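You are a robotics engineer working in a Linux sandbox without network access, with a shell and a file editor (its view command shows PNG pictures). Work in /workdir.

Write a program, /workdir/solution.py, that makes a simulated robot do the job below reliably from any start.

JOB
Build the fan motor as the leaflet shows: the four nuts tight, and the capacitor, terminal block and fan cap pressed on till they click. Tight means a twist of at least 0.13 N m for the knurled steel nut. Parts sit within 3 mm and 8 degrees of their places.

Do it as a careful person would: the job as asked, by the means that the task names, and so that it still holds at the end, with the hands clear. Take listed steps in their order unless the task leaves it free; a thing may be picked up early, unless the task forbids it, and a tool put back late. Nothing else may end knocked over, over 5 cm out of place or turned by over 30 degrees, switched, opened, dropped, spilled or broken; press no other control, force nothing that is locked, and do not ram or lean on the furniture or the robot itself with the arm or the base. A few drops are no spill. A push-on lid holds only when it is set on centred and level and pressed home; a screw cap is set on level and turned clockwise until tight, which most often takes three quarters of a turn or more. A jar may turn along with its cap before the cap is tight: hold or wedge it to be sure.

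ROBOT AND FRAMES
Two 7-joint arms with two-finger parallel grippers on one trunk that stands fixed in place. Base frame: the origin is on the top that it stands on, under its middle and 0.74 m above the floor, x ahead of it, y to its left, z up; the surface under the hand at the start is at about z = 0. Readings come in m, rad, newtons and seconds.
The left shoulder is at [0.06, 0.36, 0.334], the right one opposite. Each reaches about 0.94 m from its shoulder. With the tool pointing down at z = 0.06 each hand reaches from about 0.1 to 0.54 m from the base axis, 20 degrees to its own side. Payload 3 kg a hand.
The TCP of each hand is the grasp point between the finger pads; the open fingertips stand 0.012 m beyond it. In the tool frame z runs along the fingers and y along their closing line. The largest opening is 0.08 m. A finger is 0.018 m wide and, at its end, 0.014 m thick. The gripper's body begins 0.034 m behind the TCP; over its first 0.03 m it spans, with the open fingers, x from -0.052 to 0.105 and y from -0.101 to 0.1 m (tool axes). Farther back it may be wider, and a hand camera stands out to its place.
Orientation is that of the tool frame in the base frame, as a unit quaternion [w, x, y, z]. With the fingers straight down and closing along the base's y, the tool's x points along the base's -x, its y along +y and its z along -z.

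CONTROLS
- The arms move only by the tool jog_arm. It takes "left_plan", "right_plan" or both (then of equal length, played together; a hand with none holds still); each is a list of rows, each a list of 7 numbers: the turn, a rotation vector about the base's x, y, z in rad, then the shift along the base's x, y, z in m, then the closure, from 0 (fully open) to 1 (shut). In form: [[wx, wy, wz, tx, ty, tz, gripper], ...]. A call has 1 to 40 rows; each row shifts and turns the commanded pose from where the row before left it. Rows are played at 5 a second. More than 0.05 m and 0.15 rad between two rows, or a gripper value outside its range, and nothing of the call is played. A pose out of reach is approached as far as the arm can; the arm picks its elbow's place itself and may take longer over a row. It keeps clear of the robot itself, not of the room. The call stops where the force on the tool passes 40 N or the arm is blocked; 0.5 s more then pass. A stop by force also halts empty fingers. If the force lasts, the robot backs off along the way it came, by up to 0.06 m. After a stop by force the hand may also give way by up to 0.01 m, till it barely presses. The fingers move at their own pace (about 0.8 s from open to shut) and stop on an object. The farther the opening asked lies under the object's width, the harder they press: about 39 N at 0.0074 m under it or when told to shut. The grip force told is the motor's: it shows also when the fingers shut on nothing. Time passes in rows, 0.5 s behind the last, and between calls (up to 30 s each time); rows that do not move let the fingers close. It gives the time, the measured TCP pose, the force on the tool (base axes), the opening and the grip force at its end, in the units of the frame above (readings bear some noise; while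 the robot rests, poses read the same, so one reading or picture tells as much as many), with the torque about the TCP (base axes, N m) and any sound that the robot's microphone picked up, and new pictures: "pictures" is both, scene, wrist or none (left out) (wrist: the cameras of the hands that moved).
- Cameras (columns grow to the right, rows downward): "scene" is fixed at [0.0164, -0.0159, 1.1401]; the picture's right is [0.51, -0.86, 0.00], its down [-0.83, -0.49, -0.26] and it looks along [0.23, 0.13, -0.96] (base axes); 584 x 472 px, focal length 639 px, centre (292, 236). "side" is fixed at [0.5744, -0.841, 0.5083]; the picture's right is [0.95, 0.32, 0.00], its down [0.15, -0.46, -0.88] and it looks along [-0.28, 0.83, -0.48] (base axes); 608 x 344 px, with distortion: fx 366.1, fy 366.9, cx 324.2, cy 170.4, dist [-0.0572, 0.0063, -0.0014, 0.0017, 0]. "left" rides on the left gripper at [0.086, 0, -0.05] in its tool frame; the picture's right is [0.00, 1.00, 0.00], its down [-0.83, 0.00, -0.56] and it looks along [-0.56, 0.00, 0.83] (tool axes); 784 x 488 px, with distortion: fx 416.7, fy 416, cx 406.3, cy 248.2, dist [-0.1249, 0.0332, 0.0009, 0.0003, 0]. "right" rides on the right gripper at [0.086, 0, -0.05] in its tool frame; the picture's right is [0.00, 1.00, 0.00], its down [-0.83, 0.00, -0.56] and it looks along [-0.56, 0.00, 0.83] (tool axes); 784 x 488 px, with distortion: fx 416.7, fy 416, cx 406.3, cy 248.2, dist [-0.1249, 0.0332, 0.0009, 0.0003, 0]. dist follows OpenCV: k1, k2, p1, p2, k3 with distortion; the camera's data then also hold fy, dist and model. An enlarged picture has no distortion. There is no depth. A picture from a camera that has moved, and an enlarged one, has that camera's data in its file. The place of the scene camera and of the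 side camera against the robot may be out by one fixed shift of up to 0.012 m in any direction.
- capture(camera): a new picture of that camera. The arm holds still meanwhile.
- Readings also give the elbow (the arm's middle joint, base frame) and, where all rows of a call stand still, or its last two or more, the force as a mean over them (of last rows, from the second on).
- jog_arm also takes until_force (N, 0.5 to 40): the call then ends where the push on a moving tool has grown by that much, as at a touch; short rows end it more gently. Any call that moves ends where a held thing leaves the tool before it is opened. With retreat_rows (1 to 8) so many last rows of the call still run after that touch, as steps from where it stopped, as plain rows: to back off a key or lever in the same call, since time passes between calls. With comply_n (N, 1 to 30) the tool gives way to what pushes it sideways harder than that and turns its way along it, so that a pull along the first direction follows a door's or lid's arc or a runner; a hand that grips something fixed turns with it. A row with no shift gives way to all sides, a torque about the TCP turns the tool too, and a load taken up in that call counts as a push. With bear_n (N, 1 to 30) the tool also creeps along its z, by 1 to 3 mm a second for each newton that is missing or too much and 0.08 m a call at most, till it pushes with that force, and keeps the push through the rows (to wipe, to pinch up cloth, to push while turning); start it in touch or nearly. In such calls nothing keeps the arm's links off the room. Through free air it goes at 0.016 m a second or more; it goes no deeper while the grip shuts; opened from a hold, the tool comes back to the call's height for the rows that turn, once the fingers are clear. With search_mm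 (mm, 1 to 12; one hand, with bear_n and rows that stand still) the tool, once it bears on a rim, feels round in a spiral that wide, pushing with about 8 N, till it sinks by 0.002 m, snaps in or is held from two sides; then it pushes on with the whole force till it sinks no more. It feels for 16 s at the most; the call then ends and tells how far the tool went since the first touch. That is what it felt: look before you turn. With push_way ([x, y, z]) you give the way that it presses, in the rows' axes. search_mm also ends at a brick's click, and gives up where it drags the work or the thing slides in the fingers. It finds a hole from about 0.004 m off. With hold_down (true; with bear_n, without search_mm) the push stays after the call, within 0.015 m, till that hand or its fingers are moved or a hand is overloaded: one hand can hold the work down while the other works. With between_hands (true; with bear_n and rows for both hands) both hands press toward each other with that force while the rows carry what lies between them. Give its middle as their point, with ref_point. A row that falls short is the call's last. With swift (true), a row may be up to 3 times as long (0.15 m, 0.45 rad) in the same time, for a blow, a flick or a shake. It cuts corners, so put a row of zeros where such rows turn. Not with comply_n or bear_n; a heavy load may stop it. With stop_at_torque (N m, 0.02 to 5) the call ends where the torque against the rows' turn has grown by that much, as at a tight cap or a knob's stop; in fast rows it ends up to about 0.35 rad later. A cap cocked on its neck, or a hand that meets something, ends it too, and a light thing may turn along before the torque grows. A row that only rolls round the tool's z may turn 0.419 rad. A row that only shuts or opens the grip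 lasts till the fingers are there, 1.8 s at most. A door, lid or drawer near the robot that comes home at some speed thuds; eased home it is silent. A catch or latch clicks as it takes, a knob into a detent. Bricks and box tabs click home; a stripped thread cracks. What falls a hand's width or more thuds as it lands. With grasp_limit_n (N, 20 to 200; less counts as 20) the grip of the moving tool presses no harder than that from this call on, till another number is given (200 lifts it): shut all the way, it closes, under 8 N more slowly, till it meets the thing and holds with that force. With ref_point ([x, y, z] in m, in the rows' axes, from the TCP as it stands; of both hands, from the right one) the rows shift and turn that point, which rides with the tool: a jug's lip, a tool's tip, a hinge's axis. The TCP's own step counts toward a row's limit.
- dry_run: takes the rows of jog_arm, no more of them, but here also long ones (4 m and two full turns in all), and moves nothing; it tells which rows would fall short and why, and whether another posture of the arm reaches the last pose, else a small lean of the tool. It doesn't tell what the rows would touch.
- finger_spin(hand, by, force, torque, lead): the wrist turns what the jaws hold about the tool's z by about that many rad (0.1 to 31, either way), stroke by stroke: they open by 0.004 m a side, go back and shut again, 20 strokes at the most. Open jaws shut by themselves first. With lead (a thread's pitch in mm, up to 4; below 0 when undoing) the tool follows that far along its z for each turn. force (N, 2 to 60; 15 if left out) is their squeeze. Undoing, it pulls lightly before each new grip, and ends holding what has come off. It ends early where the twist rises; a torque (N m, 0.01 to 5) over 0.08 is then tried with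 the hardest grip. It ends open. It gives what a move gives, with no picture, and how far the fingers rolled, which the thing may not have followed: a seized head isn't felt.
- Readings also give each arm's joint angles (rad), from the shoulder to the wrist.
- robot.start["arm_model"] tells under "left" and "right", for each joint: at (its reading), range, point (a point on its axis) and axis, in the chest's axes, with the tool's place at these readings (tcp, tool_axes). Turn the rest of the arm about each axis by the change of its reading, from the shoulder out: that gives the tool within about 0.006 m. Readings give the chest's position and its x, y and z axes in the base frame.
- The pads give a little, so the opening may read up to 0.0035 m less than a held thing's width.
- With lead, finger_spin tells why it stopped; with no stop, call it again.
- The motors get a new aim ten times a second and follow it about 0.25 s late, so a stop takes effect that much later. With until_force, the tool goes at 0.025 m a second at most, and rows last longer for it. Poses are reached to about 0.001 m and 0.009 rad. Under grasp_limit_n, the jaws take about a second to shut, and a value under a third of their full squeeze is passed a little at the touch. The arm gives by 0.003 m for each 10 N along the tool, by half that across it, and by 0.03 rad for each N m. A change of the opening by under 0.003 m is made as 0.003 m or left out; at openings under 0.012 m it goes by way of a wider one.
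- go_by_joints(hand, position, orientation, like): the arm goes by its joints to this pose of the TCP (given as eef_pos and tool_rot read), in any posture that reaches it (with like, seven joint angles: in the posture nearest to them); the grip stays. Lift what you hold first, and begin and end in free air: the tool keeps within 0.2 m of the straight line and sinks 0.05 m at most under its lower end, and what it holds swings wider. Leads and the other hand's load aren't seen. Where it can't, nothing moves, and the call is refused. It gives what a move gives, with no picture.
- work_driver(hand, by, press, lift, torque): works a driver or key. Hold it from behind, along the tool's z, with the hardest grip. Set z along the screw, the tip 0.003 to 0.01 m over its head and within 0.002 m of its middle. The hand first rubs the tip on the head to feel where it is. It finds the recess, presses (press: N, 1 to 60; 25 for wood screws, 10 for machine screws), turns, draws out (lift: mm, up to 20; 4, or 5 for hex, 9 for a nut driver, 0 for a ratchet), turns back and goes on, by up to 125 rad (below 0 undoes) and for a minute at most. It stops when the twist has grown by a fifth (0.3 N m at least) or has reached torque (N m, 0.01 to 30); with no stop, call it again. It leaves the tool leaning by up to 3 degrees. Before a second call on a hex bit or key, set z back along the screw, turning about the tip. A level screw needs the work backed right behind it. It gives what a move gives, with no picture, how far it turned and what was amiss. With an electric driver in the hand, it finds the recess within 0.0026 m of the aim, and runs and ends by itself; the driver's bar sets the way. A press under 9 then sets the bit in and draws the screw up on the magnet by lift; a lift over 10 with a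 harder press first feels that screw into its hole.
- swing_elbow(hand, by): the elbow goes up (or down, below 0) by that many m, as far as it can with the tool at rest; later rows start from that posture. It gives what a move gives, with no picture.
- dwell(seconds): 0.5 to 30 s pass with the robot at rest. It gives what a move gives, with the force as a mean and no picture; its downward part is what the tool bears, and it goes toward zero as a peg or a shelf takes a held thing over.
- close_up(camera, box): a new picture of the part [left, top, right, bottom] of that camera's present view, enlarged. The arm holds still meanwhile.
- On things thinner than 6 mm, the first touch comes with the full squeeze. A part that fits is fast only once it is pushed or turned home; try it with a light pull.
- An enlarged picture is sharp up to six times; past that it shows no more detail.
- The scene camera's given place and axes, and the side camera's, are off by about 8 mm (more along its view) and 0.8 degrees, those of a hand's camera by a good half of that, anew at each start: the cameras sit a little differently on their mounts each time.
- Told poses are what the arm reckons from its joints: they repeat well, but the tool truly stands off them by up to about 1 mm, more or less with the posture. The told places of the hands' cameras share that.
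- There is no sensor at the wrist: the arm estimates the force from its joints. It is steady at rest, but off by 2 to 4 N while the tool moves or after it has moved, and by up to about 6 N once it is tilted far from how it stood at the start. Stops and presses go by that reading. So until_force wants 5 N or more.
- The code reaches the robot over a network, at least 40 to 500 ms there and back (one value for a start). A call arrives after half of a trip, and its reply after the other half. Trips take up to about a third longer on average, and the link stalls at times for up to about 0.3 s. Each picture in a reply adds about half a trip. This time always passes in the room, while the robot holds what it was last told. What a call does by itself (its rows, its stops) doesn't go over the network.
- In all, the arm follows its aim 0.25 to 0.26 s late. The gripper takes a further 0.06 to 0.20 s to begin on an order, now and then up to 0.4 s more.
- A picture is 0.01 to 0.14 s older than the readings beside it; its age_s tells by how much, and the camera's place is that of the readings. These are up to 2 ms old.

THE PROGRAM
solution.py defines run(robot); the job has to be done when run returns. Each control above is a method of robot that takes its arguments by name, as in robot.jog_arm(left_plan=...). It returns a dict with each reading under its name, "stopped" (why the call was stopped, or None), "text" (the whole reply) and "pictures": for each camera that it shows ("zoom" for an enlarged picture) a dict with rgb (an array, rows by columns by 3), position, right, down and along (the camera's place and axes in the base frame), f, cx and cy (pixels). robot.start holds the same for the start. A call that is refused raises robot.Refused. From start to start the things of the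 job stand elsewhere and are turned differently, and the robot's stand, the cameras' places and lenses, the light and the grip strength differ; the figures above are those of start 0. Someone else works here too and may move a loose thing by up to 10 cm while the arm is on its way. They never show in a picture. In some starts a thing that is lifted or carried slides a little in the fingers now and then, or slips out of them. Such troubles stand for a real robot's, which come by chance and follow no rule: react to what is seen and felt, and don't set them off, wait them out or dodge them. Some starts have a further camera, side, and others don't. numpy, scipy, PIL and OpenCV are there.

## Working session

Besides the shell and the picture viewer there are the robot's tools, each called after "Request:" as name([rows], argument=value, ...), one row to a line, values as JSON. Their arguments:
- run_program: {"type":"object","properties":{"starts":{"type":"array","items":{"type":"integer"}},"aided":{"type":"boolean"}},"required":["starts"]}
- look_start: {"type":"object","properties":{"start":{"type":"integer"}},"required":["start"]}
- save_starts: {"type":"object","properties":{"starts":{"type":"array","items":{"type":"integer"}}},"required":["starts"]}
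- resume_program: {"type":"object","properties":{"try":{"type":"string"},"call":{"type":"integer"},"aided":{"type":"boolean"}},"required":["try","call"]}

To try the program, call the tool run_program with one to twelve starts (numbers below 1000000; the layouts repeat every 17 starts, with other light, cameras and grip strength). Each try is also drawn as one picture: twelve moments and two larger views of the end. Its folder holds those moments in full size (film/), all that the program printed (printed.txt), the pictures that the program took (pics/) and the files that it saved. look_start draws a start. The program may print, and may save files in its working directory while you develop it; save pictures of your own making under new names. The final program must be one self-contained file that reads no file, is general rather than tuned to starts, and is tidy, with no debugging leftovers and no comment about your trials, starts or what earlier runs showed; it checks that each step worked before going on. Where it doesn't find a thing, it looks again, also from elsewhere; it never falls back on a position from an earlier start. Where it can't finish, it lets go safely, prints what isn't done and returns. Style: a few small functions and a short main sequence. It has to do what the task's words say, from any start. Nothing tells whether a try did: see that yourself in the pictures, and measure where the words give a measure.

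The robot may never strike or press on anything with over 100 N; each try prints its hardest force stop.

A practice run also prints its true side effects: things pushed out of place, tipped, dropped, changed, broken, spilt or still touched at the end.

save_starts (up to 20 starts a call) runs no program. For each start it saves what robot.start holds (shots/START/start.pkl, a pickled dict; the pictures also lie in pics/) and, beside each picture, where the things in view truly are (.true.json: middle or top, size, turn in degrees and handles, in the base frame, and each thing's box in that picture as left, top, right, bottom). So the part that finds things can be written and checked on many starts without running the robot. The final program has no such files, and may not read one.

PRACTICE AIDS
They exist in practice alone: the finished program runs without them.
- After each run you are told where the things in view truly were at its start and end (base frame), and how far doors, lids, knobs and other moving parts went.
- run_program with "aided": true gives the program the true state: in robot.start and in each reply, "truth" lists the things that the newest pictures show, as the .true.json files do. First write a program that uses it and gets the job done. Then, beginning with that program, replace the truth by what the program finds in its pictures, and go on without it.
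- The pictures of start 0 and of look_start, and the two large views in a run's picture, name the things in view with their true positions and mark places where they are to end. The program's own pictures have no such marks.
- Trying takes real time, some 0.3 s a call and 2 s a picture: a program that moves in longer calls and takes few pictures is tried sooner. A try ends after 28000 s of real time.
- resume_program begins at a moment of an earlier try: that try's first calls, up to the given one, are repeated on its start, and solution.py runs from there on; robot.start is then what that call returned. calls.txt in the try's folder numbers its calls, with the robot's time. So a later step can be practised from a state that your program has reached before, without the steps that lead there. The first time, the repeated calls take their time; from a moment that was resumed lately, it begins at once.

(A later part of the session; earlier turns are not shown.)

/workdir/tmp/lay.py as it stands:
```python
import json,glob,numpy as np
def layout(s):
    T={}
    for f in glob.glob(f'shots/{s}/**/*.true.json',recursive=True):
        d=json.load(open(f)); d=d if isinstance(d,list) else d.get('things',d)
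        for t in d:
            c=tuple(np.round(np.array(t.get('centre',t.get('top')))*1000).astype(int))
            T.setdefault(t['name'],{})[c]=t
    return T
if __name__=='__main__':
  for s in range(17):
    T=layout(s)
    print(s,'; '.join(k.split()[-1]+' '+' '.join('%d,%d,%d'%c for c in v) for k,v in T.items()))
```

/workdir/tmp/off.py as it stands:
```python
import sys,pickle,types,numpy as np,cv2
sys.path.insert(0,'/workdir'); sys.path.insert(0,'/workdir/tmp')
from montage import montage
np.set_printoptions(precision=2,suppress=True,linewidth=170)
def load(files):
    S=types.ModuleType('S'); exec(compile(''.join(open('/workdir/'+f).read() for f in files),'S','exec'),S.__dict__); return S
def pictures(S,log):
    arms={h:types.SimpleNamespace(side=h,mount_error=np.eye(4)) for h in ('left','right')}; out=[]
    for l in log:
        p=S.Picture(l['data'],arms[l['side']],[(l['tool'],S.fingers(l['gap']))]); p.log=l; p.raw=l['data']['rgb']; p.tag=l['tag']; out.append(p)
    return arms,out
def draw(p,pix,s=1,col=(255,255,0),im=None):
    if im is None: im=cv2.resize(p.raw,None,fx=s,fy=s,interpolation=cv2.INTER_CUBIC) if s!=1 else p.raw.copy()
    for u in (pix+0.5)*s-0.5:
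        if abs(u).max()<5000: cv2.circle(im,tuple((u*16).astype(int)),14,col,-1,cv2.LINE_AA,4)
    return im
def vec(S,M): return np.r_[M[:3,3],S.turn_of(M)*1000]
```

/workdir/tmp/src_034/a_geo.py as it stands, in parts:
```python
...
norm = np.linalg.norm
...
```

```bash
cd /workdir; cat tmp/dev.py; cat mk.sh; cat tmp/ds.py tmp/st.py tmp/ed.py; ls tmp
```

```text
# ================================================================ dev layer
import pickle,time,sys,traceback
np.set_printoptions(precision=2,suppress=True,linewidth=200)
def vec(M): return np.r_[M[:3,3],turn_of(M)*1000]
SPY=[]; LOG=[]; SUMMARY=[]; OVERLAYS=True
def log(*a):
    if not LOG: LOG.append(open('log.txt','w'))
    print(f'[{SPY[0].n} {SPY[0].time:.0f}s cpu{time.process_time():.0f} w{time.time()-SPY[0].t0:.0f}]' if SPY else '',*[round(float(x),2) if isinstance(x,(float,np.floating)) else x for x in a],file=LOG[0],flush=True)
class Spy:
    def __init__(s,robot): s.robot=robot; s.start=robot.start; s.Refused=robot.Refused; s.n=0; s.time=0; s.last={}; s.truth=[]; s.t0=time.time(); SPY[:]=[s]
    def __getattr__(s,name):
        def call(**k):
            s.n+=1
            try: r=getattr(s.robot,name)(**k)
            except s.Refused as e: log('   > REFUSED',name,str(e)[:200]); raise
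            s.time=r.get('time_s',s.time); s.truth=r.get('truth') or []
            if name!='close_up':
                s.last=r; opts={a:b for a,b in k.items() if a in('until_force','bear_n','search_mm','by','force','torque')}
                for l in r['text'].split('\n'):
                    if l and not l.startswith(('time_s','left_','right_','chest','stops so','left joints allow','right joints allow','pictures','head','hardest')): log('   >',name,opts or '',l[:330].split('the force on the tool changed')[0])
            return r
        return call
def overlay(p,items,name=''):
    if not OVERLAYS: return
    im=np.ascontiguousarray(p.rgb.clip(0,255).astype(np.uint8))
    for shape,frame in items:
        for u in p.outline(shape,frame)[1]:
            if abs(u).max()<5000: cv2.circle(im,tuple((u*16).astype(int)),16,(255,255,0),-1,cv2.LINE_AA,4)
    cv2.imwrite(f'o{SPY[0].n:03d}{name}.jpg',im[...,::-1],[1,80])
def name_of(shape): return next((n for n,k in KINDS.items() if k.shape is shape),'base')
def after(name,hook=None,before=None):
    f=globals()[name]
    def g(*a,**k):
        token=before(*a,**k) if before else None
        r=f(*a,**k)
        if hook: hook(r,token,*a,**k)
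        return r
    globals()[name]=g
def force(arm): return np.array(SPY[0].last.get(arm.side+'_wrist_force',[0,0,0]))
def true_error(n,middle):
    try:
        T=SPY[0].truth; T=T.get('things',[]) if isinstance(T,dict) else T
        c=[(np.array(t['centre'])*1000,t.get('tilt')) for t in T if 'centre' in t and t['name'].split()[-1].startswith(n[:4]) and n!='cap']
        c,tilt=min(c,key=lambda c:norm(c[0]-middle)); return f'ERR{(middle-c).round(1)}t{tilt}'
    except Exception: return ''
def h_locate(r,t,shape,frames,pictures,reach,doubt):
    p=pictures[-1]; n=name_of(shape); who=sys._getframe(3 if n=='base' else 2).f_code.co_name; near=frames[0]
    if who=='recognise': LAST[:]=[p]; SCORES.append(round(r[1]+likeness(p,KINDS[n],r[0]),2)); return
    log('  see',who,n,'fit',r[1],'like',likeness(p,KINDS[n],r[0]),'clear',p.clear_share(KINDS[n].shape,r[0]),vec(r[0]),*(['d',(apply(r[0]-near,shape.middle))] if near is not None else []),true_error(n,apply(r[0],shape.middle)))
    overlay(p,[(shape,r[0])],'_'+n)
LAST=[]; SCORES=[]
after('locate',h_locate)
def h_rec(r,t,part,p,least):
    log('  see recognise',part.name,'fit 0 like',likeness(p,part.kind,part.frame),'clear',p.clear_share(part.shape,part.frame),vec(part.frame),true_error(part.name,part.middle),SCORES); SCORES.clear(); overlay(p,[(part.shape,part.frame)],'_'+part.name)
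after('recognise',h_rec)
after('stroke',lambda r,t,arm,b,f: log('     stroke',b,arm.tool[:3,3],force(arm),'gap',arm.gap,arm.joints))
def h_load(r,t,arm): log('  held',arm.load.name,'gap',arm.gap,vec(inv(DOWN)@t),'change',vec(arm.load.in_hand@inv(t)))
after('check_load',h_load,lambda arm:arm.load.in_hand.copy())
after('close_on',lambda r,t,arm,part: log('  gripped',part.name,arm.gap,'want',width_at(part,part.in_hand),'N',SPY[0].last.get(arm.side+'_grasp_force'),force(arm)))
after('pick',before=lambda arm,part,path: log('PICK',arm.side,part.name,part.middle,'top',path[0][:3,3],'tool',vec(path[-1]),'slant',(path[1]-path[2])[:3,3],arm.joints))
after('set_down',lambda r,t,arm: log('  set down',t.middle,t.frame[2,:3]),lambda arm:(log('SET',arm.side),arm.load)[1])
after('install',before=lambda arm,step: log('INSTALL',arm.side,step.name,step.place))
after('lower',lambda r,t,arm,step,tool: log('  lowered',(arm.tool-tool)[:3,3],force(arm),arm.joints,repr(arm.heard)))
after('let_go',lambda r,t,arm,step,play=4: log('  let go',arm.gap,force(arm),repr(arm.heard)))
for s_ in STEPS:
    if s_.finish.__name__=='let_go': s_.finish=let_go
after('calibrate',lambda r,t,arm: log('CAL',arm.side,arm.calibrated,vec(arm.mount_error),vec(arm.cell.base.frame)))
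after('candidates',lambda r,t,cell,name,*a: log('  cand',name,*[f'{s:.2f}@{apply(f,KINDS[name].shape.middle).round()}' for s,f in r[:6]]))
after('find_again',before=lambda cell,part: log('FIND',part.name,part.middle))
after('find_leaflet',lambda r,t,p: log('leaflet',None if r is None else vec(r)))
after('mend',before=lambda cell,step:log('MEND',step.name))
after('view',lambda r,t,arm,centre,*a,**k: r or log('  no view',arm.side,centre))
_fit=fit
def proud(arm,part,_proud=proud):
    global fit
    seen=[]
    def fit(*a): r=_fit(*a); seen.append((r[1],r[0],a[2][0])); return r
    try: h=_proud(arm,part)
    finally: fit=_fit
    s,f,p=max(seen,key=lambda x:x[0]); log('  proud',part.name,h,'fit',s,'like',likeness(p,part.kind,f),'clear',p.clear_share(part.shape,f),vec(inv(part.frame)@f),true_error(part.name,part.middle)); overlay(p,[(part.shape,f)],'_built_'+part.name)
    return h
def _trouble(self,*a):
    Exception.__init__(self,*a); log('TROUBLE',*a,'in',*[f.name for f in traceback.extract_stack()[-6:-1] if f.name!='g'])
    if not isinstance(self,OutOfReach): SUMMARY.append(f'{SPY[0].n}: {str(a[0])[:60]}')
Trouble.__init__=_trouble
def _cmd(self,control,_c=Arm.command,**k):
    r=_c(self,control,**k)
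    if 'bear_n' in k or control=='finger_spin' or ('until_force' in k and r['stopped']): log('     at',self.tool[:3,3],force(self),r.get(self.side+'_moment'),'gap',self.gap)
    return r
Arm.command=_cmd
def save_state(cell,step):
    st=dict(parts=[(p.name,p.frame,p.built) for p in cell.parts],room=cell.room.astype(np.float32),flat=cell.flat,done=len(cell.done),at_work=cell.at_work.side,
            arms={a.side:(a.told_mount,a.mount_error,a.parked) for a in cell.arms})
    if cell.done: st['room']=None
    pickle.dump(st,open(f'state{SPY[0].n:03d}_{len(cell.done)}{step.name}.pkl','wb')); log('STEP',len(cell.done),step.name)
after('build',before=save_state)
RESUME=None
def resumed(robot):
    import glob,os
    global unfold
    st=pickle.load(open(RESUME,'rb')); SPY[0].n=int(RESUME.split('state')[-1][:3])
    def unfold(r): return r.jog_arm(left_plan=[[0]*7],right_plan=[[0]*7],pictures='wrist')
    cell=_Cell(robot); cell.room=pickle.load(open(glob.glob(os.path.dirname(RESUME)+'/state*_0bearing.pkl')[0],'rb'))['room'].astype(float)
    cell.flat,cell.unseen,cell.done=st['flat'],np.zeros((0,3)),STEPS[:st['done']]
    for k,f,b in st['parts']: p=Part(k,f); p.built=b; cell.parts.append(p)
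    for a in cell.arms:
        a.told_mount,a.mount_error,a.parked=st['arms'][a.side]; a.calibrated=True
        if a.side==st['at_work']: cell.at_work=a
    return cell
_run,_Cell=run,Cell
def run(robot):
    global Cell,survey,build
    if RESUME:
        Cell=resumed; survey=lambda cell:None; b=build; build=lambda cell,step: step in cell.done or b(cell,step)
    try: _run(Spy(robot))
    except Exception: log(traceback.format_exc()); print(traceback.format_exc()[-700:])
    print('calls',SPY[0].n,'cpu',round(time.process_time()),'|','; '.join(SUMMARY)[:900])
#!/bin/bash
# dev build: sources + dev helpers + given experiment
cd /workdir; cat src/*.py tmp/dev.py "$@" > solution.py; python3 -m py_compile solution.py
"""events of logged runs with their pictures"""
import sys,os,re,glob,json; sys.path.insert(0,'/workdir/tmp')
from off import *
def nums(s): return np.array(s.split(),float)
def events(S,d):
    closes=[int(l.split()[0]) for l in open(d+'/calls.txt') if 'close_up' in l]; pics=sorted(glob.glob(d+'/pics/*zoom.png'),key=lambda f:int(os.path.basename(f).split('_')[0])); assert len(closes)==len(pics),(len(closes),len(pics))
    pic=dict(zip(closes,pics)); refused=0; st=None; side=None; gap=80; held=None
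    for l in open(d+'/log.txt'):
        m=re.match(r'\[(\d+) ',l)
        if not m: continue
        n=int(m[1])
        if 'REFUSED' in l: refused+=1
        if ' STEP ' in l: st=pickle.load(open(glob.glob(d+f'/state{n:03d}_*.pkl')[0],'rb')); step=l.split('STEP')[1].split()
        m=re.search(r'(PICK|INSTALL|SET) (left|right)',l)
        if m: side=m[2]; k=0; held=None; gap=80
        m=re.search(r'held \w+ gap ([\d.]+)',l)
        if m: gap=float(m[1])
        m=re.search(r'see (\w+) (\w+) fit ([\d.-]+) like ([\d.-]+) clear ([\d.]+) \[([^]]*)\]',l)
        if m and st and side and n-refused in pic:
            v=nums(m[6]); frame=S.pose(v[:3],v[3:]/1000); e=re.search(r'ERR\[([^]]*)\]t(\S+)',l)
            truth=S.apply(frame,S.KINDS[m[2]].shape.middle)-nums(e[1]) if e else None
            if m[1]=='check_load': held=(m[2],frame)
            if m[1]=='check_base': k+=1
            yield types.SimpleNamespace(run=d[-2:],n=n,who=m[1],name=m[2],fit=float(m[3]),like=float(m[4]),frame=frame,truth=truth,tilt=e and e[2],file=pic[n-refused],st=st,side=side,gap=gap,held=held,k=k,step=step)
def picture(S,e,screens=()):
    data=json.load(open(e.file[:-3]+'json')); data['rgb']=cv2.imread(e.file)[...,::-1]; told,err,_=e.st['arms'][e.side]
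    tool=S.camera_pose(data)@S.inv(told); sc=[(tool,S.fingers(e.gap))]+list(screens)
    if e.held: sc.append((e.held[1],S.KINDS[e.held[0]].shape.solids))
    p=S.Picture(data,types.SimpleNamespace(side=e.side,mount_error=err),sc); p.raw=data['rgb']; return p
def src(): return load(['src/'+f for f in sorted(os.listdir('/workdir/src'))])
"""a cell as saved at the start of a step of a run"""
import sys,os,glob; sys.path.insert(0,'/workdir/tmp')
from off import *
from fake import Fake
S=load(['src/'+f for f in sorted(os.listdir('src'))])
def cell_at(run,step):
    files=sorted(glob.glob(f'/workdir/runs/{run}/state*.pkl')); first=pickle.load(open(files[0],'rb')); st=pickle.load(open(files[step],'rb'))
    r=Fake(S,int(run.split('start')[1])%17); cell=S.Cell(r); cell.room=first['room'].astype(float); cell.flat=st['flat']
    cell.unseen=np.vstack([S.apply(S.level(f,0),S.PEG) for n,f,b in first['parts'] if S.KINDS[n].reversible])
    for k,f,b in st['parts']: p=S.Part(k,f); p.built=b; cell.parts.append(p)
    for a in cell.arms: cell.at_work=None; a.rest()
    return r,cell
def sub(f,a,b):
    s=open(f).read(); assert s.count(a)==1,(f,a[:50],s.count(a)); open(f,'w').write(s.replace(a,b))
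def swap(f,start,end,b):
    s=open(f).read(); i=s.index(start); j=s.index(end,i+1); open(f,'w').write(s[:i]+b+s[j:])
FR.pkl
FR2.pkl
M.pkl
M2.pkl
a.png
a.txt
b.png
b.txt
c.png
dev.py
ds.py
e31.py
e33.py
e34.py
ed.py
f.py
fake.py
fanchk.py
found0.pkl
found1.pkl
found10.pkl
found11.pkl
found12.pkl
found13.pkl
found15.pkl
found2.pkl
found3.pkl
found4.pkl
found5.pkl
found6.pkl
found7.pkl
found8.pkl
found9.pkl
g.py
g10.py
g2.py
g3.py
g4.py
g5.py
g6.py
g7.py
g8.py
g9.py
h0.png
h1.png
h2.png
h3.png
h4.png
h5.png
h6.png
h7.png
h8.png
inv.py
inv2.py
inv3.py
iso.pkl
iso.py
lay.py
leaf.py
leaf2.py
log.pkl
m.png
m1.py
m2.py
m3.py
m4.py
m5.py
m6.py
mm.py
mount9.pkl
mounts10.pkl
off.py
pa.py
pb.py
pc.py
pd.py
pe.py
pf.png
pf.py
pf2.py
pg.py
probe.py
s1.py
s10.py
s11.py
s2.py
s3.py
s4.py
s5.py
s6.py
s7.py
s8.py
s9.py
selfgap.py
shapes0.py
slips.py
sol_034.py
spins.py
src_026
src_029
src_032
src_033
src_034
src_old
st.py
t.py
v.jpg
v.png
vb.py
vr.py
vr2.py
vr3.py
vr4.py
vr5.py
vr6.py
x1.py
x10.py
x11.py
x2.py
x3.py
x31.py
x35.py
x4.py
x5.py
x6.py
x7.py
x8.py
x9.py
```

```bash
cd /workdir; cat tmp/slips.py; python3 tmp/slips.py 2>&1 | tail -50; ls runs | tail -30 | tr '\n' ' '; cat tmp/f.py; cat tmp/iso.py
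```

```text
import glob,re,pickle,numpy as np
for d in sorted(glob.glob('runs/0[23][0-9]_start*')):
    try: L=open(d+'/log.txt').read().split('\n'); st=pickle.load(open(glob.glob(d+'/state*_0bearing.pkl')[0],'rb'))
    except Exception: continue
    base=[p[1] for p in st['parts'] if p[0]=='base'][0]; last=''
    for i,l in enumerate(L):
        m=re.search(r'(PICK|INSTALL|SET|see check_base)',l)
        if m: last=m[1]
        if 'TROUBLE a part slipped' in l:
            f=next((x for x in L[i:] if 'FIND' in x),None)
            if not f: continue
            name=f.split('FIND')[1].split()[0]; p=np.array(f.split('[')[-1].strip(']').split(),float)
            g=next((x for x in L[i:] if 'PICK' in x and name in x),None)
            q=np.array(g.split('[')[2].split(']')[0].split(),float) if g else p*np.nan
            loc=lambda v:(np.linalg.inv(base)@[*v,1])[:3].round()
            print(d[5:],name,last,'lost at',loc(p),'next pick',loc(q))
026_start25 cap SET lost at [ 111. -175.  182.] next pick [  87. -157.   20.]
029_start34 sleeve PICK lost at [-268.  -32.  180.] next pick [-273.  -40.   42.]
029_start35 stator PICK lost at [-300.  183.   97.] next pick [-301.  184.   28.]
029_start35 nut SET lost at [117. -89. 197.] next pick [151. 112.   8.]
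029_start38 bearing INSTALL lost at [179. 128. 207.] next pick [188. 132.   8.]
029_start38 nut PICK lost at [ 205. -126.   46.] next pick [ 206. -126.    7.]
029_start43 capacitor PICK lost at [ 174. -157.   67.] next pick [ 170. -159.   34.]
029_start46 capacitor INSTALL lost at [ 85. -19. 189.] next pick [265. -40.  25.]
029_start50 shield PICK lost at [211.  90.  55.] next pick [210.  90.  16.]
032_start57 block PICK lost at [ 130. -158.   70.] next pick [nan nan nan]
032_start58 sleeve PICK lost at [-260. -125.   77.] next pick [-262. -123.   34.]
032_start58 fan INSTALL lost at [492. -10. 207.] next pick [495. -10.   9.]
032_start58 cap PICK lost at [  -0. -162.   84.] next pick [  -6. -168.    8.]
032_start61 nut PICK lost at [-38. -98.  39.] next pick [351. -90.  16.]
032_start62 block PICK lost at [ 144. -117.  114.] next pick [nan nan nan]
033_start72 capacitor PICK lost at [204. -19. 188.] next pick [202. -21.  31.]
033_start72 fan INSTALL lost at [368. 184. 212.] next pick [363. 184.  16.]
033_start74 bearing INSTALL lost at [152.  65. 205.] next pick [166.  64.  10.]
033_start81 capacitor INSTALL lost at [ 58.  21. 189.] next pick [256. -20.  19.]
033_start82 shield PICK lost at [164.  86. 200.] next pick [162.  85.  16.]
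033_start82 nut INSTALL lost at [ 39. -96. 205.] next pick [350.  22.  10.]
033_start82 nut PICK lost at [ 101. -202.   62.] next pick [ 198. -130.    9.]
033_start84 nut SET lost at [ 140. -213.  197.] next pick [ 105. -370.   12.]
033_start84 capacitor SET lost at [195. -54. 109.] next pick [193. -56.  17.]
034_start101 bearing see check_base lost at [-35.  -0.  53.] next pick [ 145. -106.   27.]
034_start85 block INSTALL lost at [ 62. -32. 199.] next pick [119.   1.  10.]
034_start85 capacitor SET lost at [ 114. -162.  194.] next pick [-11. -76.  16.]
034_start87 sleeve PICK lost at [-269. -129.   64.] next pick [-269. -129.   39.]
034_start87 bearing INSTALL lost at [-109.   -7.  203.] next pick [-113.   -9.    4.]
034_start89 block SET lost at [128.  51. 199.] next pick [102.  95.  10.]
034_start92 nut INSTALL lost at [372. -43. 102.] next pick [357. -73.  15.]
034_start92 capacitor SET lost at [ 130. -151.  114.] next pick [nan nan nan]
034_start95 capacitor PICK lost at [ 219. -230.  170.] next pick [ 266. -228.   12.]
034_start97 shield PICK lost at [106. 118.  73.] next pick [107. 118.  14.]
034_start97 fan INSTALL lost at [401.  34. 203.] next pick [427.  39.  11.]
034_start99 sleeve INSTALL lost at [-265.   45.  138.] next pick [-289.   23.    8.]
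032_start59 032_start61 032_start62 032_start63 032_start66 033_start69 033_start70 033_start71 033_start72 033_start73 033_start74 033_start76 033_start77 033_start79 033_start81 033_start82 033_start84 034_start100 034_start101 034_start85 034_start86 034_start87 034_start88 034_start89 034_start90 034_start92 034_start95 034_start97 034_start99 035_start100 import sys,os; sys.path.insert(0,'/workdir/tmp')
from off import *
from fake import Fake
import lay,time
os.chdir('/workdir')
for st in map(int,sys.argv[1:]):
    S=load(['src/'+f for f in sorted(os.listdir('src'))]+['tmp/dev.py'])
    r=Fake(S,st); F=pickle.load(open(f'tmp/found{st}.pkl','rb')); os.makedirs(f'/tmp/fake{st}',exist_ok=True); S.LOG.append(open(f'/tmp/fake{st}/log.txt','w'))
    S.OVERLAYS=False; S.locate=lambda shape,frames,*a: (frames[0],1.0); S.recognise=lambda *a: True; S.proud=lambda *a: 0; S.pickle=types.SimpleNamespace(dump=lambda *a:0); S.open=lambda *a:None
    def survey(cell):
        r.cell=cell; cell.room=S.room_cloud()
        S.tour(cell,*S.TOURS[0]); cell.room=F['room']
        cell.parts=[S.Part(n,f) for n,f in F['parts']]; cell.flat=np.array(F['flat']); cell.unseen=np.zeros((0,3))
        for p in cell.parts:
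            if p.frame[2,2]>.99: p.stand(S.UP)
        K=int(os.environ.get('FROM',0))
        for step in S.STEPS[:K]:
            p=[p for p in cell.named(step.name) if not p.built][0]; p.frame=cell.base.frame@step.seat; p.built=True; cell.done.append(step)
    S.survey=survey
    S.build=lambda cell,step,b=S.build: step in cell.done or (len(cell.done)<int(os.environ.get('TO',99)) and b(cell,step))
    def close_on(arm,part,f=S.close_on): r.width=S.width_at(part,S.inv(arm.tool)@part.frame)/1000; f(arm,part)
    S.close_on=close_on
    t=time.time(); print(st,end=' '); S.run(r); print('   hops',r.hops,'%.0fs'%(time.time()-t),flush=True)
import sys; sys.path.insert(0,'/workdir/tmp')
from ds import *
import collections
S=src(); R=collections.defaultdict(list)
for d in sorted(glob.glob('runs/03[2-4]_start*')):
    for e in events(S,d):
        if e.who=='check_base': continue
        e.held=None; p=picture(S,e); sh=S.KINDS[e.name].shape
        pts,px,nn=p.outline(sh,e.frame)
        if len(pts)<12: continue
        found,trust=p.nearest_edges(px,nn,2); hit=trust*(abs(((px-found)*nn).sum(1))<1.5); shown=p.shows(found)
        sp=lambda w: max(np.linalg.det(nn.T*w@nn),0)**.5
        old=hit.sum()/max(shown.sum(),30); new=sp(hit)/max(sp(shown),15)
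        R[e.who,e.name].append((old,new,e.like,d[5:],e.n))
pickle.dump(dict(R),open('tmp/iso.pkl','wb'))
for k in sorted(R):
    a=np.array([r[:3] for r in R[k]]); g=a[a[:,0]>.3]
    print(k,len(a),'old',np.percentile(g[:,0],[5,50]).round(2),'new',np.percentile(g[:,1],[5,50]).round(2),'ratio',np.percentile(g[:,1]/g[:,0],[0,5,50]).round(2),[(r[3][-8:],r[4],round(r[0],2),round(r[1],2),r[2]) for r in R[k] if r[0]>.3 and r[1]<.8*r[0]][:4])
```

```bash
cd /workdir; awk '/STEP 2 rotor/,/STEP 3/' runs/034_start89/log.txt | cut -c1-260 | grep -v "no view" | head -120
```

```text
[115 242s cpu97 w654] STEP 2 rotor
[116 246s cpu99 w664] PICK left rotor [355.38 237.8   57.61] top [355.21 237.96 210.  ] tool [ 355.32  237.86   81.11 3123.7   307.66    3.93] slant [0. 0. 0.] [ 0.38 -0.52  0.02  2.94  0.01  0.73 -2.57]
[117 246s cpu104 w672]   see recognise rotor fit 0 like 0.68 clear 1.0 [355.44 237.61   3.09  -0.19 -10.17 -99.96]  [1.55, 1.31, 1.55, 0.33, 0.17, 0.37, 0.51, 0.59, 0.37, 0.46, 0.3, 0.85, 0.69, 0.47, 0.68, 0.68, 0.4, 0.55, 0.8, 0.53, 0.54, 0.33, 0.49, 0.45, 0.
[119 252s cpu104 w682]   see refine rotor fit 0.85 like 0.62 clear 1.0 [355.47 237.48   3.85  -1.22  -8.91 -99.95] d [ 0.09 -0.08  0.76] 
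[121 258s cpu105 w690]   see refine rotor fit 0.84 like 0.51 clear 0.94 [355.67 237.8    4.91   0.08  -3.96 -99.94] d [0.46 0.24 1.05] 
[122 260s cpu105 w692]   gripped rotor 7.6 want 7.78 N 38.2 [-0.1 -0.3  0.4]
[124 264s cpu105 w698] INSTALL left rotor (-35, 0, 15)
[126 268s cpu106 w708]   see check_load rotor fit 0.39 like 0.09 clear 0.9 [270.66 122.89 136.93   2.61  21.39 703.92] d [-0.35 -0.49  0.4 ] 
[126 268s cpu106 w709]   see check_load rotor fit 0.41 like 0.16 clear 0.48 [ 240.2    74.25  173.54 -703.11  901.39  631.88] d [-7.46 -9.93  7.89] 
[126 268s cpu106 w709]   held rotor gap 5.6 [   0.67    0.    -73.67   -6.96   -1.05 2842.33] change [    7.37    -1.18     4.96    -9.8  -1120.01    -6.21]
[127 268s cpu107 w715]   see check_base base fit 0.78 like 0.51 clear 0.75 [  269.66    89.51    -0.31     0.83    -0.71 -1651.71] d [-0.36  0.21 -0.31] 
[127 268s cpu108 w715] TROUBLE the rotor needs another approach in build advance install aim
[128 270s cpu108 w718] SET left
[132 276s cpu108 w733]   see check_load rotor fit 0.43 like 0.22 clear 0.5 [ 384.15   50.68   49.79  -13.71    0.85 1273.69] d [ 0.17 -0.4  -0.22] 
[132 276s cpu109 w733]   see check_load rotor fit 0.43 like 0.22 clear 0.5 [ 384.15   50.68   49.79  -13.71    0.85 1273.69] d [ 0.17 -0.4  -0.22] 
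[132 276s cpu109 w733]   held rotor gap 5.6 [   59.24    -0.37   -36.45 -1536.    -245.29  2441.11] change [ 0.    0.19  0.    0.   -0.   -0.  ]
[137 286s cpu109 w745]   set down [384.48  52.41  49.72] [ 0. -0.  1.]
[141 299s cpu113 w769] PICK right rotor [384.48  52.41  49.72] top [384.48  52.41 210.  ] tool [ 384.48   52.41   73.22 -911.96 3006.32   -0.  ] slant [0. 0. 0.] [ 0.81  0.1   0.1   2.29 -0.02  0.76  0.34]
[142 299s cpu119 w779]   see recognise rotor fit 0 like -0.02 clear 1.0 [ 384.48   52.41   -1.78   -0.     -0.   1269.6 ]  [0.12, 0.39, 0.12, 0.25, 0.26, 0.22, 0.22, 0.21, 0.57, 0.52, 0.38, 0.29, 0.19, 0.45, 0.33, 0.43, 0.53, 0.45, 0.43, 0.43, 0.26, 0.36, 0.2,
[142 299s cpu119 w779] TROUBLE the rotor is gone from its place in build advance take_part pick
[145 307s cpu119 w787] FIND rotor [384.48  52.41  49.72]
[150 316s cpu120 w800]   cand rotor
[150 316s cpu125 w813]   cand rotor
[152 323s cpu126 w826]   cand rotor 0.41@[387.  76.  55.]
[154 327s cpu132 w847]   see recognise rotor fit 0 like -0.01 clear 1.0 [386.85  74.94   3.35 -15.22   1.26   0.01]  [0.45, 0.72, 0.44, 0.42, 0.29, 0.32, 0.12, 0.11, 0.34, 0.43, 0.45, 0.46, 0.43, 0.47, -0.05, 0.46, 0.6, 0.36, 0.42, 0.46, 0.32, 0.39, 0.05, 0.19
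[156 334s cpu137 w871]   see recognise rotor fit 0 like 0.2 clear 1.0 [386.85  74.94   3.35 -15.22   1.26   0.01]  [0.93, 0.84, 0.93, 0.22, 0.35, 0.33, 0.39, 0.28, 0.54, 0.46, 0.41, 0.47, 0.57, 0.58, 0.33, 0.46, 0.65, 0.5, 0.38, 0.38, 0.5, 0.41, 0.32, 0.36, 0.
[159 343s cpu142 w894]   see recognise rotor fit 0 like 0.15 clear 1.0 [386.85  74.94   3.35 -15.22   1.26   0.01]  [0.8, 0.82, 0.67, 0.62, 0.46, 0.34, 0.3, 0.3, 0.35, 0.35, 0.58, 0.4, 0.47, 0.48, 0.46, 0.54, 0.77, 0.54, 0.58, 0.59, 0.35, 0.41, 0.33, 0.3, 0.56
[159 343s cpu148 w905]   cand rotor 0.40@[382.  52.  13.]
[161 356s cpu153 w928]   see recognise rotor fit 0 like 0.4 clear 1.0 [  381.68   103.33    13.46  1214.01  1212.78 -1207.29]  [1.02, 1.03, 0.34, 0.24, 0.37, 0.34, 0.22, 0.21, 0.88, 0.39, 0.23, 0.23, 0.33, 0.44, 0.4, 0.54, 0.55, 0.34, 0.29, 0.35, 0.4, 0.47, 0.
[162 367s cpu157 w945] PICK left rotor [381.63  51.83  13.17] top [381.6   24.79 210.  ] tool [  381.63    50.21    16.99 -2114.25 -2112.16  -218.04] slant [0. 0. 0.] [ 0.87  0.01 -0.02  2.37 -0.17  0.92 -0.62]
[163 367s cpu162 w959]   see recognise rotor fit 0 like 0.36 clear 1.0 [  381.68   103.33    13.46  1214.01  1212.78 -1207.29]  [0.89, 0.89, 0.43, 0.44, 0.41, 0.32, 0.38, 0.44, 0.87, 0.32, 0.35, 0.18, 0.49, 0.46, 0.23, 0.31, 0.66, 0.38, 0.2, 0.17, 0.39, 0.4, 0
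[163 367s cpu162 w959] TROUBLE the rotor is gone from its place in build advance take_part pick
[166 375s cpu162 w966] FIND rotor [381.63  51.83  13.17]
[168 377s cpu163 w972]   cand rotor 0.40@[387.  76.  54.]
[170 380s cpu168 w991]   see recognise rotor fit 0 like 0.02 clear 1.0 [387.05  75.28   2.69 -22.55  -3.13   0.  ]  [0.44, 0.76, 0.47, 0.4, 0.34, 0.34, 0.18, 0.16, 0.33, 0.42, 0.45, 0.51, 0.41, 0.58, -0.0, 0.49, 0.58, 0.39, 0.44, 0.49, 0.36, 0.4, 0.13, 0.29, 0
[172 388s cpu174 w1015]   see recognise rotor fit 0 like 0.28 clear 1.0 [387.05  75.28   2.69 -22.55  -3.13   0.  ]  [0.95, 0.9, 0.93, 0.21, 0.35, 0.31, 0.4, 0.28, 0.37, 0.43, 0.42, 0.47, 0.6, 0.56, 0.36, 0.44, 0.69, 0.52, 0.33, 0.32, 0.45, 0.42, 0.31, 0.38, 0
[175 397s cpu179 w1034]   see recognise rotor fit 0 like 0.14 clear 1.0 [387.05  75.28   2.69 -22.55  -3.13   0.  ]  [0.8, 0.91, 0.55, 0.59, 0.47, 0.26, 0.29, 0.24, 0.42, 0.35, 0.5, 0.53, 0.48, 0.48, 0.44, 0.55, 0.73, 0.49, 0.54, 0.54, 0.33, 0.39, 0.3, 0.29, 0
[175 397s cpu184 w1044]   cand rotor
[178 410s cpu185 w1060]   cand rotor 0.48@[387.  76.  54.]
[180 414s cpu189 w1069]   see recognise rotor fit 0 like -0.01 clear 1.0 [387.02  75.21   2.02 -19.14  -4.42  -0.  ]  [0.44, 0.74, 0.44, 0.4, 0.28, 0.35, 0.2, 0.2, 0.32, 0.4, 0.42, 0.48, 0.39, 0.53, 0.0, 0.46, 0.59, 0.39, 0.45, 0.48, 0.33, 0.46, 0.14, 0.29, 0.
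[182 420s cpu194 w1085]   see recognise rotor fit 0 like 0.28 clear 1.0 [387.02  75.21   2.02 -19.14  -4.42  -0.  ]  [0.86, 0.95, 0.77, 0.22, 0.35, 0.33, 0.12, 0.33, 0.35, 0.39, 0.27, 0.44, 0.57, 0.59, 0.38, 0.42, 0.68, 0.49, 0.32, 0.37, 0.49, 0.42, 0.28, 0.38
[185 429s cpu199 w1098]   see recognise rotor fit 0 like 0.18 clear 1.0 [387.02  75.21   2.02 -19.14  -4.42  -0.  ]  [0.83, 0.8, 0.55, 0.69, 0.55, 0.31, 0.34, 0.28, 0.4, 0.31, 0.63, 0.55, 0.42, 0.48, 0.44, 0.55, 0.75, 0.54, 0.58, 0.54, 0.37, 0.42, 0.32, 0.3, 0
[185 429s cpu205 w1113]   cand rotor 0.39@[382.  52.  12.]
[187 442s cpu210 w1132]   see recognise rotor fit 0 like 0.4 clear 1.0 [  381.9    103.69    13.69  1215.75  1215.62 -1205.08]  [1.04, 1.07, 0.35, 0.05, 0.39, 0.38, 0.25, 0.24, 0.88, 0.37, 0.23, 0.21, 0.37, 0.49, 0.39, 0.48, 0.56, 0.34, 0.23, 0.34, 0.4, 0.48, 
[188 453s cpu214 w1144] PICK left rotor [381.9   52.19  13.24] top [381.9   52.19 210.  ] tool [ 381.9    52.19   17.      0.14 3141.59    0.  ] slant [0. 0. 0.] [ 0.77 -0.11 -0.01  2.56 -0.    0.7   0.77]
[189 453s cpu218 w1151]   see recognise rotor fit 0 like 0.44 clear 1.0 [  381.59   103.89    13.48  1211.1   1209.35 -1209.68]  [1.02, 1.03, 0.15, 0.21, 0.32, 0.34, 0.2, 0.22, 0.99, 0.48, 0.22, 0.18, 0.41, 0.42, 0.31, 0.42, 0.66, 0.36, 0.13, 0.22, 0.43, 0.45,
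[191 459s cpu218 w1157]   see refine rotor fit 0.59 like 0.41 clear 1.0 [  381.27   104.14    13.99  1217.86  1226.02 -1195.34] d [ 0.1   0.26 -0.39] 
[192 463s cpu218 w1159]    > jog_arm {'until_force': 8} stopped in row 15 (left hand): 
[192 463s cpu218 w1159]      at [382.4  52.9  32. ] [-0.3  0.2 -1.2] [-0.06, 0.09, 0.05] gap 79.6
[193 464s cpu218 w1160] TROUBLE the fingers met something on the way to the rotor in build advance take_part pick
[201 484s cpu223 w1186] PICK right rotor [381.62  52.65  13.03] top [381.82  23.97 210.  ] tool [  381.63    50.98    16.97 -2113.4   2099.11   231.88] slant [0. 0. 0.] [ 0.38 -0.01  0.48  2.48  0.3   0.53 -0.97]
[202 484s cpu230 w1201]   see recognise rotor fit 0 like 0.54 clear 1.0 [  383.67   104.      13.46  1203.25  1201.04 -1215.11]  [1.33, 1.34, 0.43, 0.42, 0.45, 0.36, 0.49, 0.38, 1.24, 0.59, 0.34, 0.23, 0.36, 0.32, 0.3, 0.21, 0.78, 0.47, 0.2, 0.26, 0.14, 0.33, 
[204 492s cpu230 w1211]   see refine rotor fit 0.85 like 0.62 clear 1.0 [  383.7    104.23    13.6   1211.22  1207.32 -1211.68] d [-0.04  0.23 -0.34] 
[206 498s cpu231 w1219]   see refine rotor fit 0.84 like 0.54 clear 0.87 [  383.7    103.84    13.68  1206.64  1201.68 -1215.64] d [-0.05 -0.39  0.44] 
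[207 500s cpu231 w1222] TROUBLE the fingers missed the rotor in take_part pick close_on
[212 518s cpu236 w1249] PICK right rotor [383.49  52.34  14.07] top [383.49  52.34 210.  ] tool [ 383.49   52.34   17.   3141.59   -6.3    -0.  ] slant [0. 0. 0.] [ 0.83  0.1   0.08  2.29 -0.01  0.76 -2.23]
[213 518s cpu243 w1267]   see recognise rotor fit 0 like 0.39 clear 1.0 [  384.66   105.43    12.7   1210.54  1200.9  -1217.78]  [1.13, 1.13, 0.13, 0.26, 0.28, 0.31, 0.24, 0.41, 1.13, 0.51, 0.25, 0.45, 0.56, 0.4, 0.02, 0.2, 0.61, 0.63, 0.34, 0.31, 0.45, 0.46, 
[215 527s cpu244 w1276]   see refine rotor fit 0.71 like 0.4 clear 1.0 [  385.07   105.78    14.35  1226.32  1211.39 -1212.81] d [0.19 0.35 0.77] 
[216 531s cpu244 w1279]    > jog_arm {'until_force': 8} stopped in row 17 (right hand): 
[216 531s cpu244 w1279]      at [384.8  55.7  32. ] [0.4 0.2 0.3] [0.07, 0.19, 0.01] gap 80.0
[217 532s cpu244 w1280] TROUBLE the fingers met something on the way to the rotor in build advance take_part pick
[223 552s cpu251 w1324] PICK right rotor [384.44  54.29  13.79] top [431.45  53.72 210.  ] tool [  387.24    54.25    17.     -16.96 -2791.55    -3.  ] slant [0. 0. 0.] [0.38 0.33 0.42 1.97 0.13 1.12 0.73]
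[224 552s cpu258 w1337]   see recognise rotor fit 0 like 0.43 clear 1.0 [  385.21   106.02    12.76  1213.69  1204.71 -1215.06]  [1.15, 0.9, 0.32, 0.3, 0.33, 0.37, 0.56, 0.33, 0.95, 0.52, 0.28, 0.13, 0.57, 0.54, 0.24, 0.28, 0.82, 0.48, 0.09, 0.14, 0.5, 0.48, 0
[226 561s cpu258 w1345]   see refine rotor fit 0.67 like 0.45 clear 1.0 [  385.09   106.17    14.01  1216.9   1209.01 -1211.86] d [-0.08  0.15  0.99] 
[227 565s cpu258 w1347]    > jog_arm {'until_force': 8} stopped in row 16 (right hand): 
[227 565s cpu258 w1347]      at [387.7  54.8  32. ] [0.9 1.  0.9] [-0.04, 0.25, 0.09] gap 80.0
[228 566s cpu258 w1348] TROUBLE the fingers met something on the way to the rotor in build advance take_part pick
[234 584s cpu265 w1393] PICK right rotor [384.76  54.67  13.81] top [384.75  54.17 210.  ] tool [  384.76    54.65    17.   -2212.37  2226.47     4.42] slant [0. 0. 0.] [ 1.5   0.13 -0.59  2.28  0.1   0.75 -0.73]
[235 584s cpu273 w1417]   see recognise rotor fit 0 like 0.5 clear 1.0 [  385.     107.18     9.91  1231.35  1226.87 -1198.83]  [1.27, 1.27, 0.42, 0.48, 0.37, 0.34, 0.56, 0.42, 1.09, 0.52, 0.52, 0.08, 0.37, 0.39, 0.24, 0.27, 0.68, 0.44, 0.23, 0.15, 0.34, 0.32,
[237 594s cpu273 w1425]   see refine rotor fit 0.71 like 0.63 clear 1.0 [  385.12   108.44    11.97  1236.78  1229.6  -1198.03] d [0.   1.27 1.79] 
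[238 598s cpu273 w1428]    > jog_arm {'until_force': 8} stopped in row 15 (right hand): 
[238 598s cpu273 w1428]      at [386.6  58.3  37.7] [ 0.4  0.2 10.8] [0.09, 0.04, 0.13] gap 14.8
[239 599s cpu273 w1429] TROUBLE the fingers met something on the way to the rotor in build advance take_part pick
[245 617s cpu281 w1473] PICK right rotor [384.83  56.97  10.34] top [336.84  57.24 210.  ] tool [ 382.03   56.99   17.   3092.63   -8.72  546.8 ] slant [0. 0. 0.] [ 1.42 -0.01 -0.39  2.47 -0.58  0.57 -1.64]
[246 617s cpu287 w1488]   see recognise rotor fit 0 like 0.4 clear 1.0 [  388.67   107.21    13.47  1296.02  1180.89 -1263.95]  [1.1, 0.84, 0.46, 0.36, 0.33, 0.28, 0.31, 0.2, 0.93, 0.29, 0.43, 0.19, 0.48, 0.47, 0.17, 0.27, 0.56, 0.42, 0.26, 0.2, 0.4, 0.41, 0.0
[248 625s cpu287 w1497]   see refine rotor fit 0.53 like 0.41 clear 1.0 [  388.77   107.29    14.76  1300.21  1179.77 -1266.38] d [-0.11  0.1   1.22] 
[249 630s cpu288 w1500]    > jog_arm {'until_force': 8} stopped in row 15 (right hand): 
[249 630s cpu288 w1500]      at [381.3  57.1  32.4] [ 0.   0.5 -0.9] [0.09, -0.02, 0.03] gap 80.0
[250 630s cpu288 w1501] TROUBLE the fingers met something on the way to the rotor in build advance take_part pick
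[258 653s cpu295 w1539] PICK left rotor [383.81  56.05  13.43] top [376.65 -17.93 210.  ] tool [  383.42    51.98    16.9  -2026.14 -1839.41  -545.39] slant [0. 0. 0.] [ 0.8   0.23  0.2   2.07 -0.38  1.29 -0.48]
[259 653s cpu301 w1554]   see recognise rotor fit 0 like 0.4 clear 1.0 [  387.98   107.8     15.1   1288.96  1179.17 -1263.69]  [0.98, 0.99, 0.48, 0.48, 0.27, 0.29, 0.47, 0.27, 0.91, 0.46, 0.46, 0.2, 0.45, 0.42, 0.26, 0.29, 0.68, 0.44, 0.22, 0.16, 0.43, 0.38, 
[261 662s cpu302 w1563]   see refine rotor fit 0.45 like 0.39 clear 1.0 [  387.75   107.91    13.76  1277.92  1172.2  -1267.67] d [-0.09  0.09 -0.73] 
[263 667s cpu302 w1569]   see refine rotor fit 0.63 like 0.31 clear 0.91 [  387.86   107.87    13.11  1280.28  1166.48 -1274.28] d [-0.24 -0.01 -0.48] 
[264 669s cpu302 w1572]   gripped rotor 7.2 want 7.61 N 38.4 [0.8 0.2 1.1]
[266 674s cpu302 w1579] SET left
[270 687s cpu309 w1610]   see check_load rotor fit 0.63 like 0.44 clear 0.92 [  390.27  -269.      64.98 -1928.8    513.32  1925.99] d [ 2.2  -1.32  0.28] 
[270 687s cpu310 w1610]   held rotor gap 7.2 [ -46.91    0.    -30.18   -0.57 1071.65   -0.96] change [ 2.38  0.04  0.99 -0.8   0.19  1.47]
[272 691s cpu310 w1617]    > jog_arm {'until_force': 6} stopped in row 11 (left hand): 
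[272 691s cpu310 w1617]      at [ 339.9 -240.2   23.5] [-1.4  1.   0. ] [-0.34, -0.29, 0.03] gap 7.2
[275 696s cpu310 w1623]   set down [ 345.68 -243.61   19.75] [-1.  0. -0.]
[277 704s cpu312 w1634] PICK left rotor [ 345.68 -243.61   19.75] top [ 270.85 -199.98  175.  ] tool [ 310.69 -223.21   22.05  687.07 2542.46 -182.78] slant [0. 0. 0.] [ 1.88  0.35 -0.68  2.27 -0.56  0.23  1.28]
[278 704s cpu317 w1641]   see recognise rotor fit 0 like 0.63 clear 1.0 [  389.57  -269.36    20.52 -1923.86   521.01  1924.54]  [1.45, 1.43, 0.3, 0.45, 0.37, 0.68, 1.48, 0.32, 0.5, 0.42, 0.44, 0.19, 0.31, 0.37, 0.29, 0.25, 0.3, 0.24, 0.19, 0.28, 0.26, 0.49, 0
[280 711s cpu317 w1647]   see refine rotor fit 0.83 like 0.64 clear 1.0 [  390.45  -269.57    20.06 -1934.22   522.65  1917.27] d [ 0.85 -0.26 -0.93] 
[282 716s cpu317 w1655]   see refine rotor fit 0.86 like 0.59 clear 1.0 [  390.01  -269.19    20.06 -1929.34   519.47  1923.3 ] d [-0.49  0.31  0.29] 
[283 718s cpu317 w1658]   gripped rotor 5.6 want 7.62 N 44.9 [-1.9  0.2 -0.6]
[285 722s cpu317 w1666] SET left
[290 729s cpu319 w1682]   see check_load rotor fit 0.62 like 0.4 clear 0.52 [ 384.65   43.59   48.44    5.51    2.71 1585.66] d [-0.02 -2.22 -0.83] 
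[290 729s cpu319 w1682]   held rotor gap 5.6 [   77.22     0.     -47.89  1558.77    -4.97 -2721.23] change [-2.11  0.26 -1.85  3.89 11.5   6.64]
[292 734s cpu319 w1690]    > jog_arm {'until_force': 6} stopped in row 15 (left hand): 
[292 734s cpu319 w1690]      at [385.4  44.4  91.5] [1.3 0.7 1.1] [0.11, 0.22, 0.55] gap 5.6
[295 738s cpu319 w1695]   set down [385.38  43.93  51.31] [-0.  0.  1.]
[299 754s cpu325 w1721] PICK right rotor [385.38  43.93  51.31] top [385.38  43.93 210.  ] tool [  385.38    43.93    74.81 -1480.94 -2770.64     0.  ] slant [0. 0. 0.] [ 1.44  0.1  -0.55  2.31  0.07  0.75  1.83]
[300 754s cpu331 w1729]   see recognise rotor fit 0 like 0.56 clear 1.0 [ 386.53   44.09   -0.99    2.03   -4.37 1575.21]  [1.44, 0.95, 1.38, 0.3, 0.23, 0.32, 0.2, 0.19, 0.38, 0.44, 0.35, 0.36, 0.52, 0.7, 0.59, 0.39, 0.41, 0.5, 0.41, 0.25, 0.33, 0.41, 0.4, 0.3
[302 762s cpu332 w1738]   see refine rotor fit 0.82 like 0.6 clear 1.0 [ 386.59   43.99   -2.26    8.02   -8.65 1575.2 ] d [ 0.12 -0.43 -1.27] 
[304 768s cpu332 w1747]   see refine rotor fit 0.85 like 0.52 clear 0.91 [ 385.89   44.04   -0.71    1.88   -1.35 1575.23] d [-0.66  0.49  1.55] 
[305 770s cpu332 w1749]   gripped rotor 7.6 want 7.77 N 38.1 [-0.2  1.1  0. ]
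[307 773s cpu333 w1758] INSTALL right rotor (-35, 0, 15)
[309 778s cpu335 w1766]   see check_load rotor fit 0.94 like 0.53 clear 0.91 [ 274.01  123.99  137.7   -16.55   -2.58 2011.67] d [-0.57 -0.04  0.54] 
[309 778s cpu335 w1766]   held rotor gap 7.6 [  -1.2    -0.    -73.25   -2.44   -0.74 2554.43] change [ 0.   -0.23 -0.   -0.   -0.    0.  ]
[310 778s cpu336 w1769]   see check_base base fit 0.88 like 0.64 clear 0.75 [  270.3     89.57    -0.16     1.38     0.25 -1652.68] d [ 0.6   0.01 -0.16] 
[312 781s cpu336 w1775]   see check_load rotor fit 0.94 like 0.49 clear 0.91 [ 273.18  123.95   72.03   -6.06   -6.35 2012.13] d [-0.44  0.2   0.56] 
[312 781s cpu336 w1775]   held rotor gap 7.6 [  -1.2    -0.23  -73.25   -2.44   -0.74 2554.43] change [ 0.    0.06  0.   -0.   -0.    0.  ]
[313 781s cpu337 w1777]   see check_base base fit 0.9 like 0.68 clear 0.71 [  270.32    89.63    -0.06     1.58     0.02 -1652.93] d [-0.02  0.03 -0.06] 
[314 788s cpu337 w1788]   lowered [-0.44  0.11 -1.42] [ 0.4  0.8 -0.4] [ 1.46  0.39 -0.29  2.29  0.25  0.48  1.52] ''
[315 790s cpu337 w1790]   let go 11.6 [ 1.   0.4 -0.6] ''
[317 792s cpu337 w1794]   proud rotor -0.6 fit 0.9 like 0.54 clear 0.69 [ 0.18 -0.01 -0.67  2.55 -3.77  0.  ] 
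[318 794s cpu337 w1795] STEP 3 sleeve
```

```bash
cd /workdir; cat runs/03[2-4]_start*/log.txt | grep "see check_load" | awk '{n=$7; f=$9; l=$11; if (f<0.6 || l<0.35) print n,f,l,$13}' | sort | awk '{printf "%s(%s,%s,%s) ", $1,$2,$3,$4} END {print ""}'; cat runs/03[2-4]_start*/log.txt | grep -c "see check_load"; cat runs/03[2-4]_start*/log.txt | grep "  held" | python3 -c "
import sys,re,numpy as np
for l in sys.stdin:
    v=np.array(l.split('change')[1].strip().strip('[]').split(),float)
    if np.linalg.norm(v[:3])>4: print(l.strip()[:170])
" | head -60
```

```text
block(0.29,0.27,0.88) block(0.48,0.38,0.79) block(0.48,0.38,0.79) capacitor(0.2,0.1,0.81) capacitor(0.24,0.25,0.96) capacitor(0.28,0.36,0.74) capacitor(0.3,0.22,0.84) capacitor(0.3,0.22,0.84) capacitor(0.37,0.38,0.75) capacitor(0.37,0.38,0.75) capacitor(0.38,0.41,0.76) capacitor(0.42,0.69,0.99) capacitor(0.43,0.44,0.99) capacitor(0.49,0.53,0.99) capacitor(0.5,0.62,0.99) capacitor(0.53,0.58,0.99) capacitor(0.54,0.55,0.92) capacitor(0.55,0.63,0.99) fan(0.29,0.13,0.75) fan(0.29,0.13,0.75) fan(0.31,0.2,0.74) fan(0.31,0.2,0.74) fan(0.32,0.2,0.82) fan(0.33,0.26,0.76) fan(0.33,0.26,0.76) fan(0.34,0.22,0.74) fan(0.35,0.22,0.76) fan(0.35,0.33,0.76) fan(0.35,0.33,0.76) fan(0.36,0.24,0.75) fan(0.36,0.25,0.75) fan(0.36,0.25,0.75) fan(0.37,0.22,0.82) fan(0.37,0.28,0.76) fan(0.4,0.33,0.76) fan(0.4,0.33,0.76) fan(0.43,0.29,0.77) fan(0.43,0.31,0.77) fan(0.43,0.31,0.77) fan(0.45,0.26,0.77) fan(0.46,0.33,0.77) fan(0.46,0.33,0.77) fan(0.47,0.32,0.77) fan(0.47,0.32,0.77) fan(0.48,0.3,0.8) fan(0.48,0.3,0.8) nut(0.52,0.55,0.95) nut(0.57,0.44,0.98) nut(0.57,0.63,0.95) nut(0.59,0.5,0.98) nut(0.59,0.6,0.96) rotor(0.39,0.09,0.9) rotor(0.41,0.16,0.48) rotor(0.43,0.22,0.5) rotor(0.43,0.22,0.5) shield(0.56,0.4,0.76) sleeve(0.48,0.51,0.96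) sleeve(0.5,0.55,0.93) sleeve(0.52,0.43,0.96) stator(0.36,0.31,1.0) stator(0.37,0.33,1.0) stator(0.4,0.5,0.95) stator(0.4,0.57,0.95) stator(0.41,0.51,0.98) stator(0.42,0.25,1.0) stator(0.44,0.46,0.94) stator(0.44,0.49,0.98) stator(0.45,0.43,1.0) stator(0.45,0.48,0.95) stator(0.45,0.48,0.95) stator(0.46,0.51,0.94) stator(0.46,0.51,0.94) stator(0.46,0.58,1.0) stator(0.48,0.15,1.0) stator(0.5,0.38,0.95) stator(0.5,0.44,0.96) stator(0.5,0.51,0.96) stator(0.5,0.51,0.96) stator(0.5,0.51,1.0) stator(0.5,0.51,1.0) stator(0.51,0.54,0.97) stator(0.51,0.64,0.95) stator(0.52,0.43,0.95) stator(0.53,0.39,0.93) stator(0.54,0.39,0.97) stator(0.54,0.39,0.97) stator(0.54,0.46,0.98) stator(0.55,0.33,0.99) stator(0.55,0.46,0.96) stator(0.56,0.46,0.95) stator(0.56,0.61,1.0) stator(0.57,0.36,0.98) stator(0.57,0.37,0.93) stator(0.57,0.46,0.97) stator(0.58,0.41,0.96) stator(0.58,0.5,0.97) stator(0.59,0.44,0.96) 
1360
[100 207s cpu61 w496]   held stator gap 57.5 [ -27.79    0.    -31.04 1224.      0.88 2891.91] change [   4.85    0.34    2.29    9.17 -652.39   -4.79]
[589 1317s cpu191 w2678]   held capacitor gap 23.4 [    0.14     0.     -46.35     1.18    -0.4  -2480.8 ] change [  5.42  -0.01   5.27  14.37 -64.05   0.58]
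[456 1248s cpu197 w1820]   held block gap 26.0 [   10.31    -0.      -8.82  1460.17 -1460.17 -1024.49] change [   5.08    0.28    1.83    2.04 -680.     -3.05]
[291 749s cpu166 w1649]   held stator gap 57.4 [-12.7    0.31 -36.19  72.53 194.55 590.88] change [ 3.68  0.11  2.53 14.18 91.52 -3.68]
[126 268s cpu106 w709]   held rotor gap 5.6 [   0.67    0.    -73.67   -6.96   -1.05 2842.33] change [    7.37    -1.18     4.96    -9.8  -1120.01    -6.21]
[102 240s cpu94 w616]   held stator gap 57.4 [  -27.77     0.     -30.72 -1205.02     0.66 -2900.2 ] change [   5.49    0.07    2.39   -5.08 -653.91    2.57]
[577 1464s cpu378 w3169]   held capacitor gap 23.4 [   -0.99    -0.     -45.52     0.28    -0.18 -2010.69] change [  5.07   0.96   4.06  -1.39 -50.49  -0.05]
```

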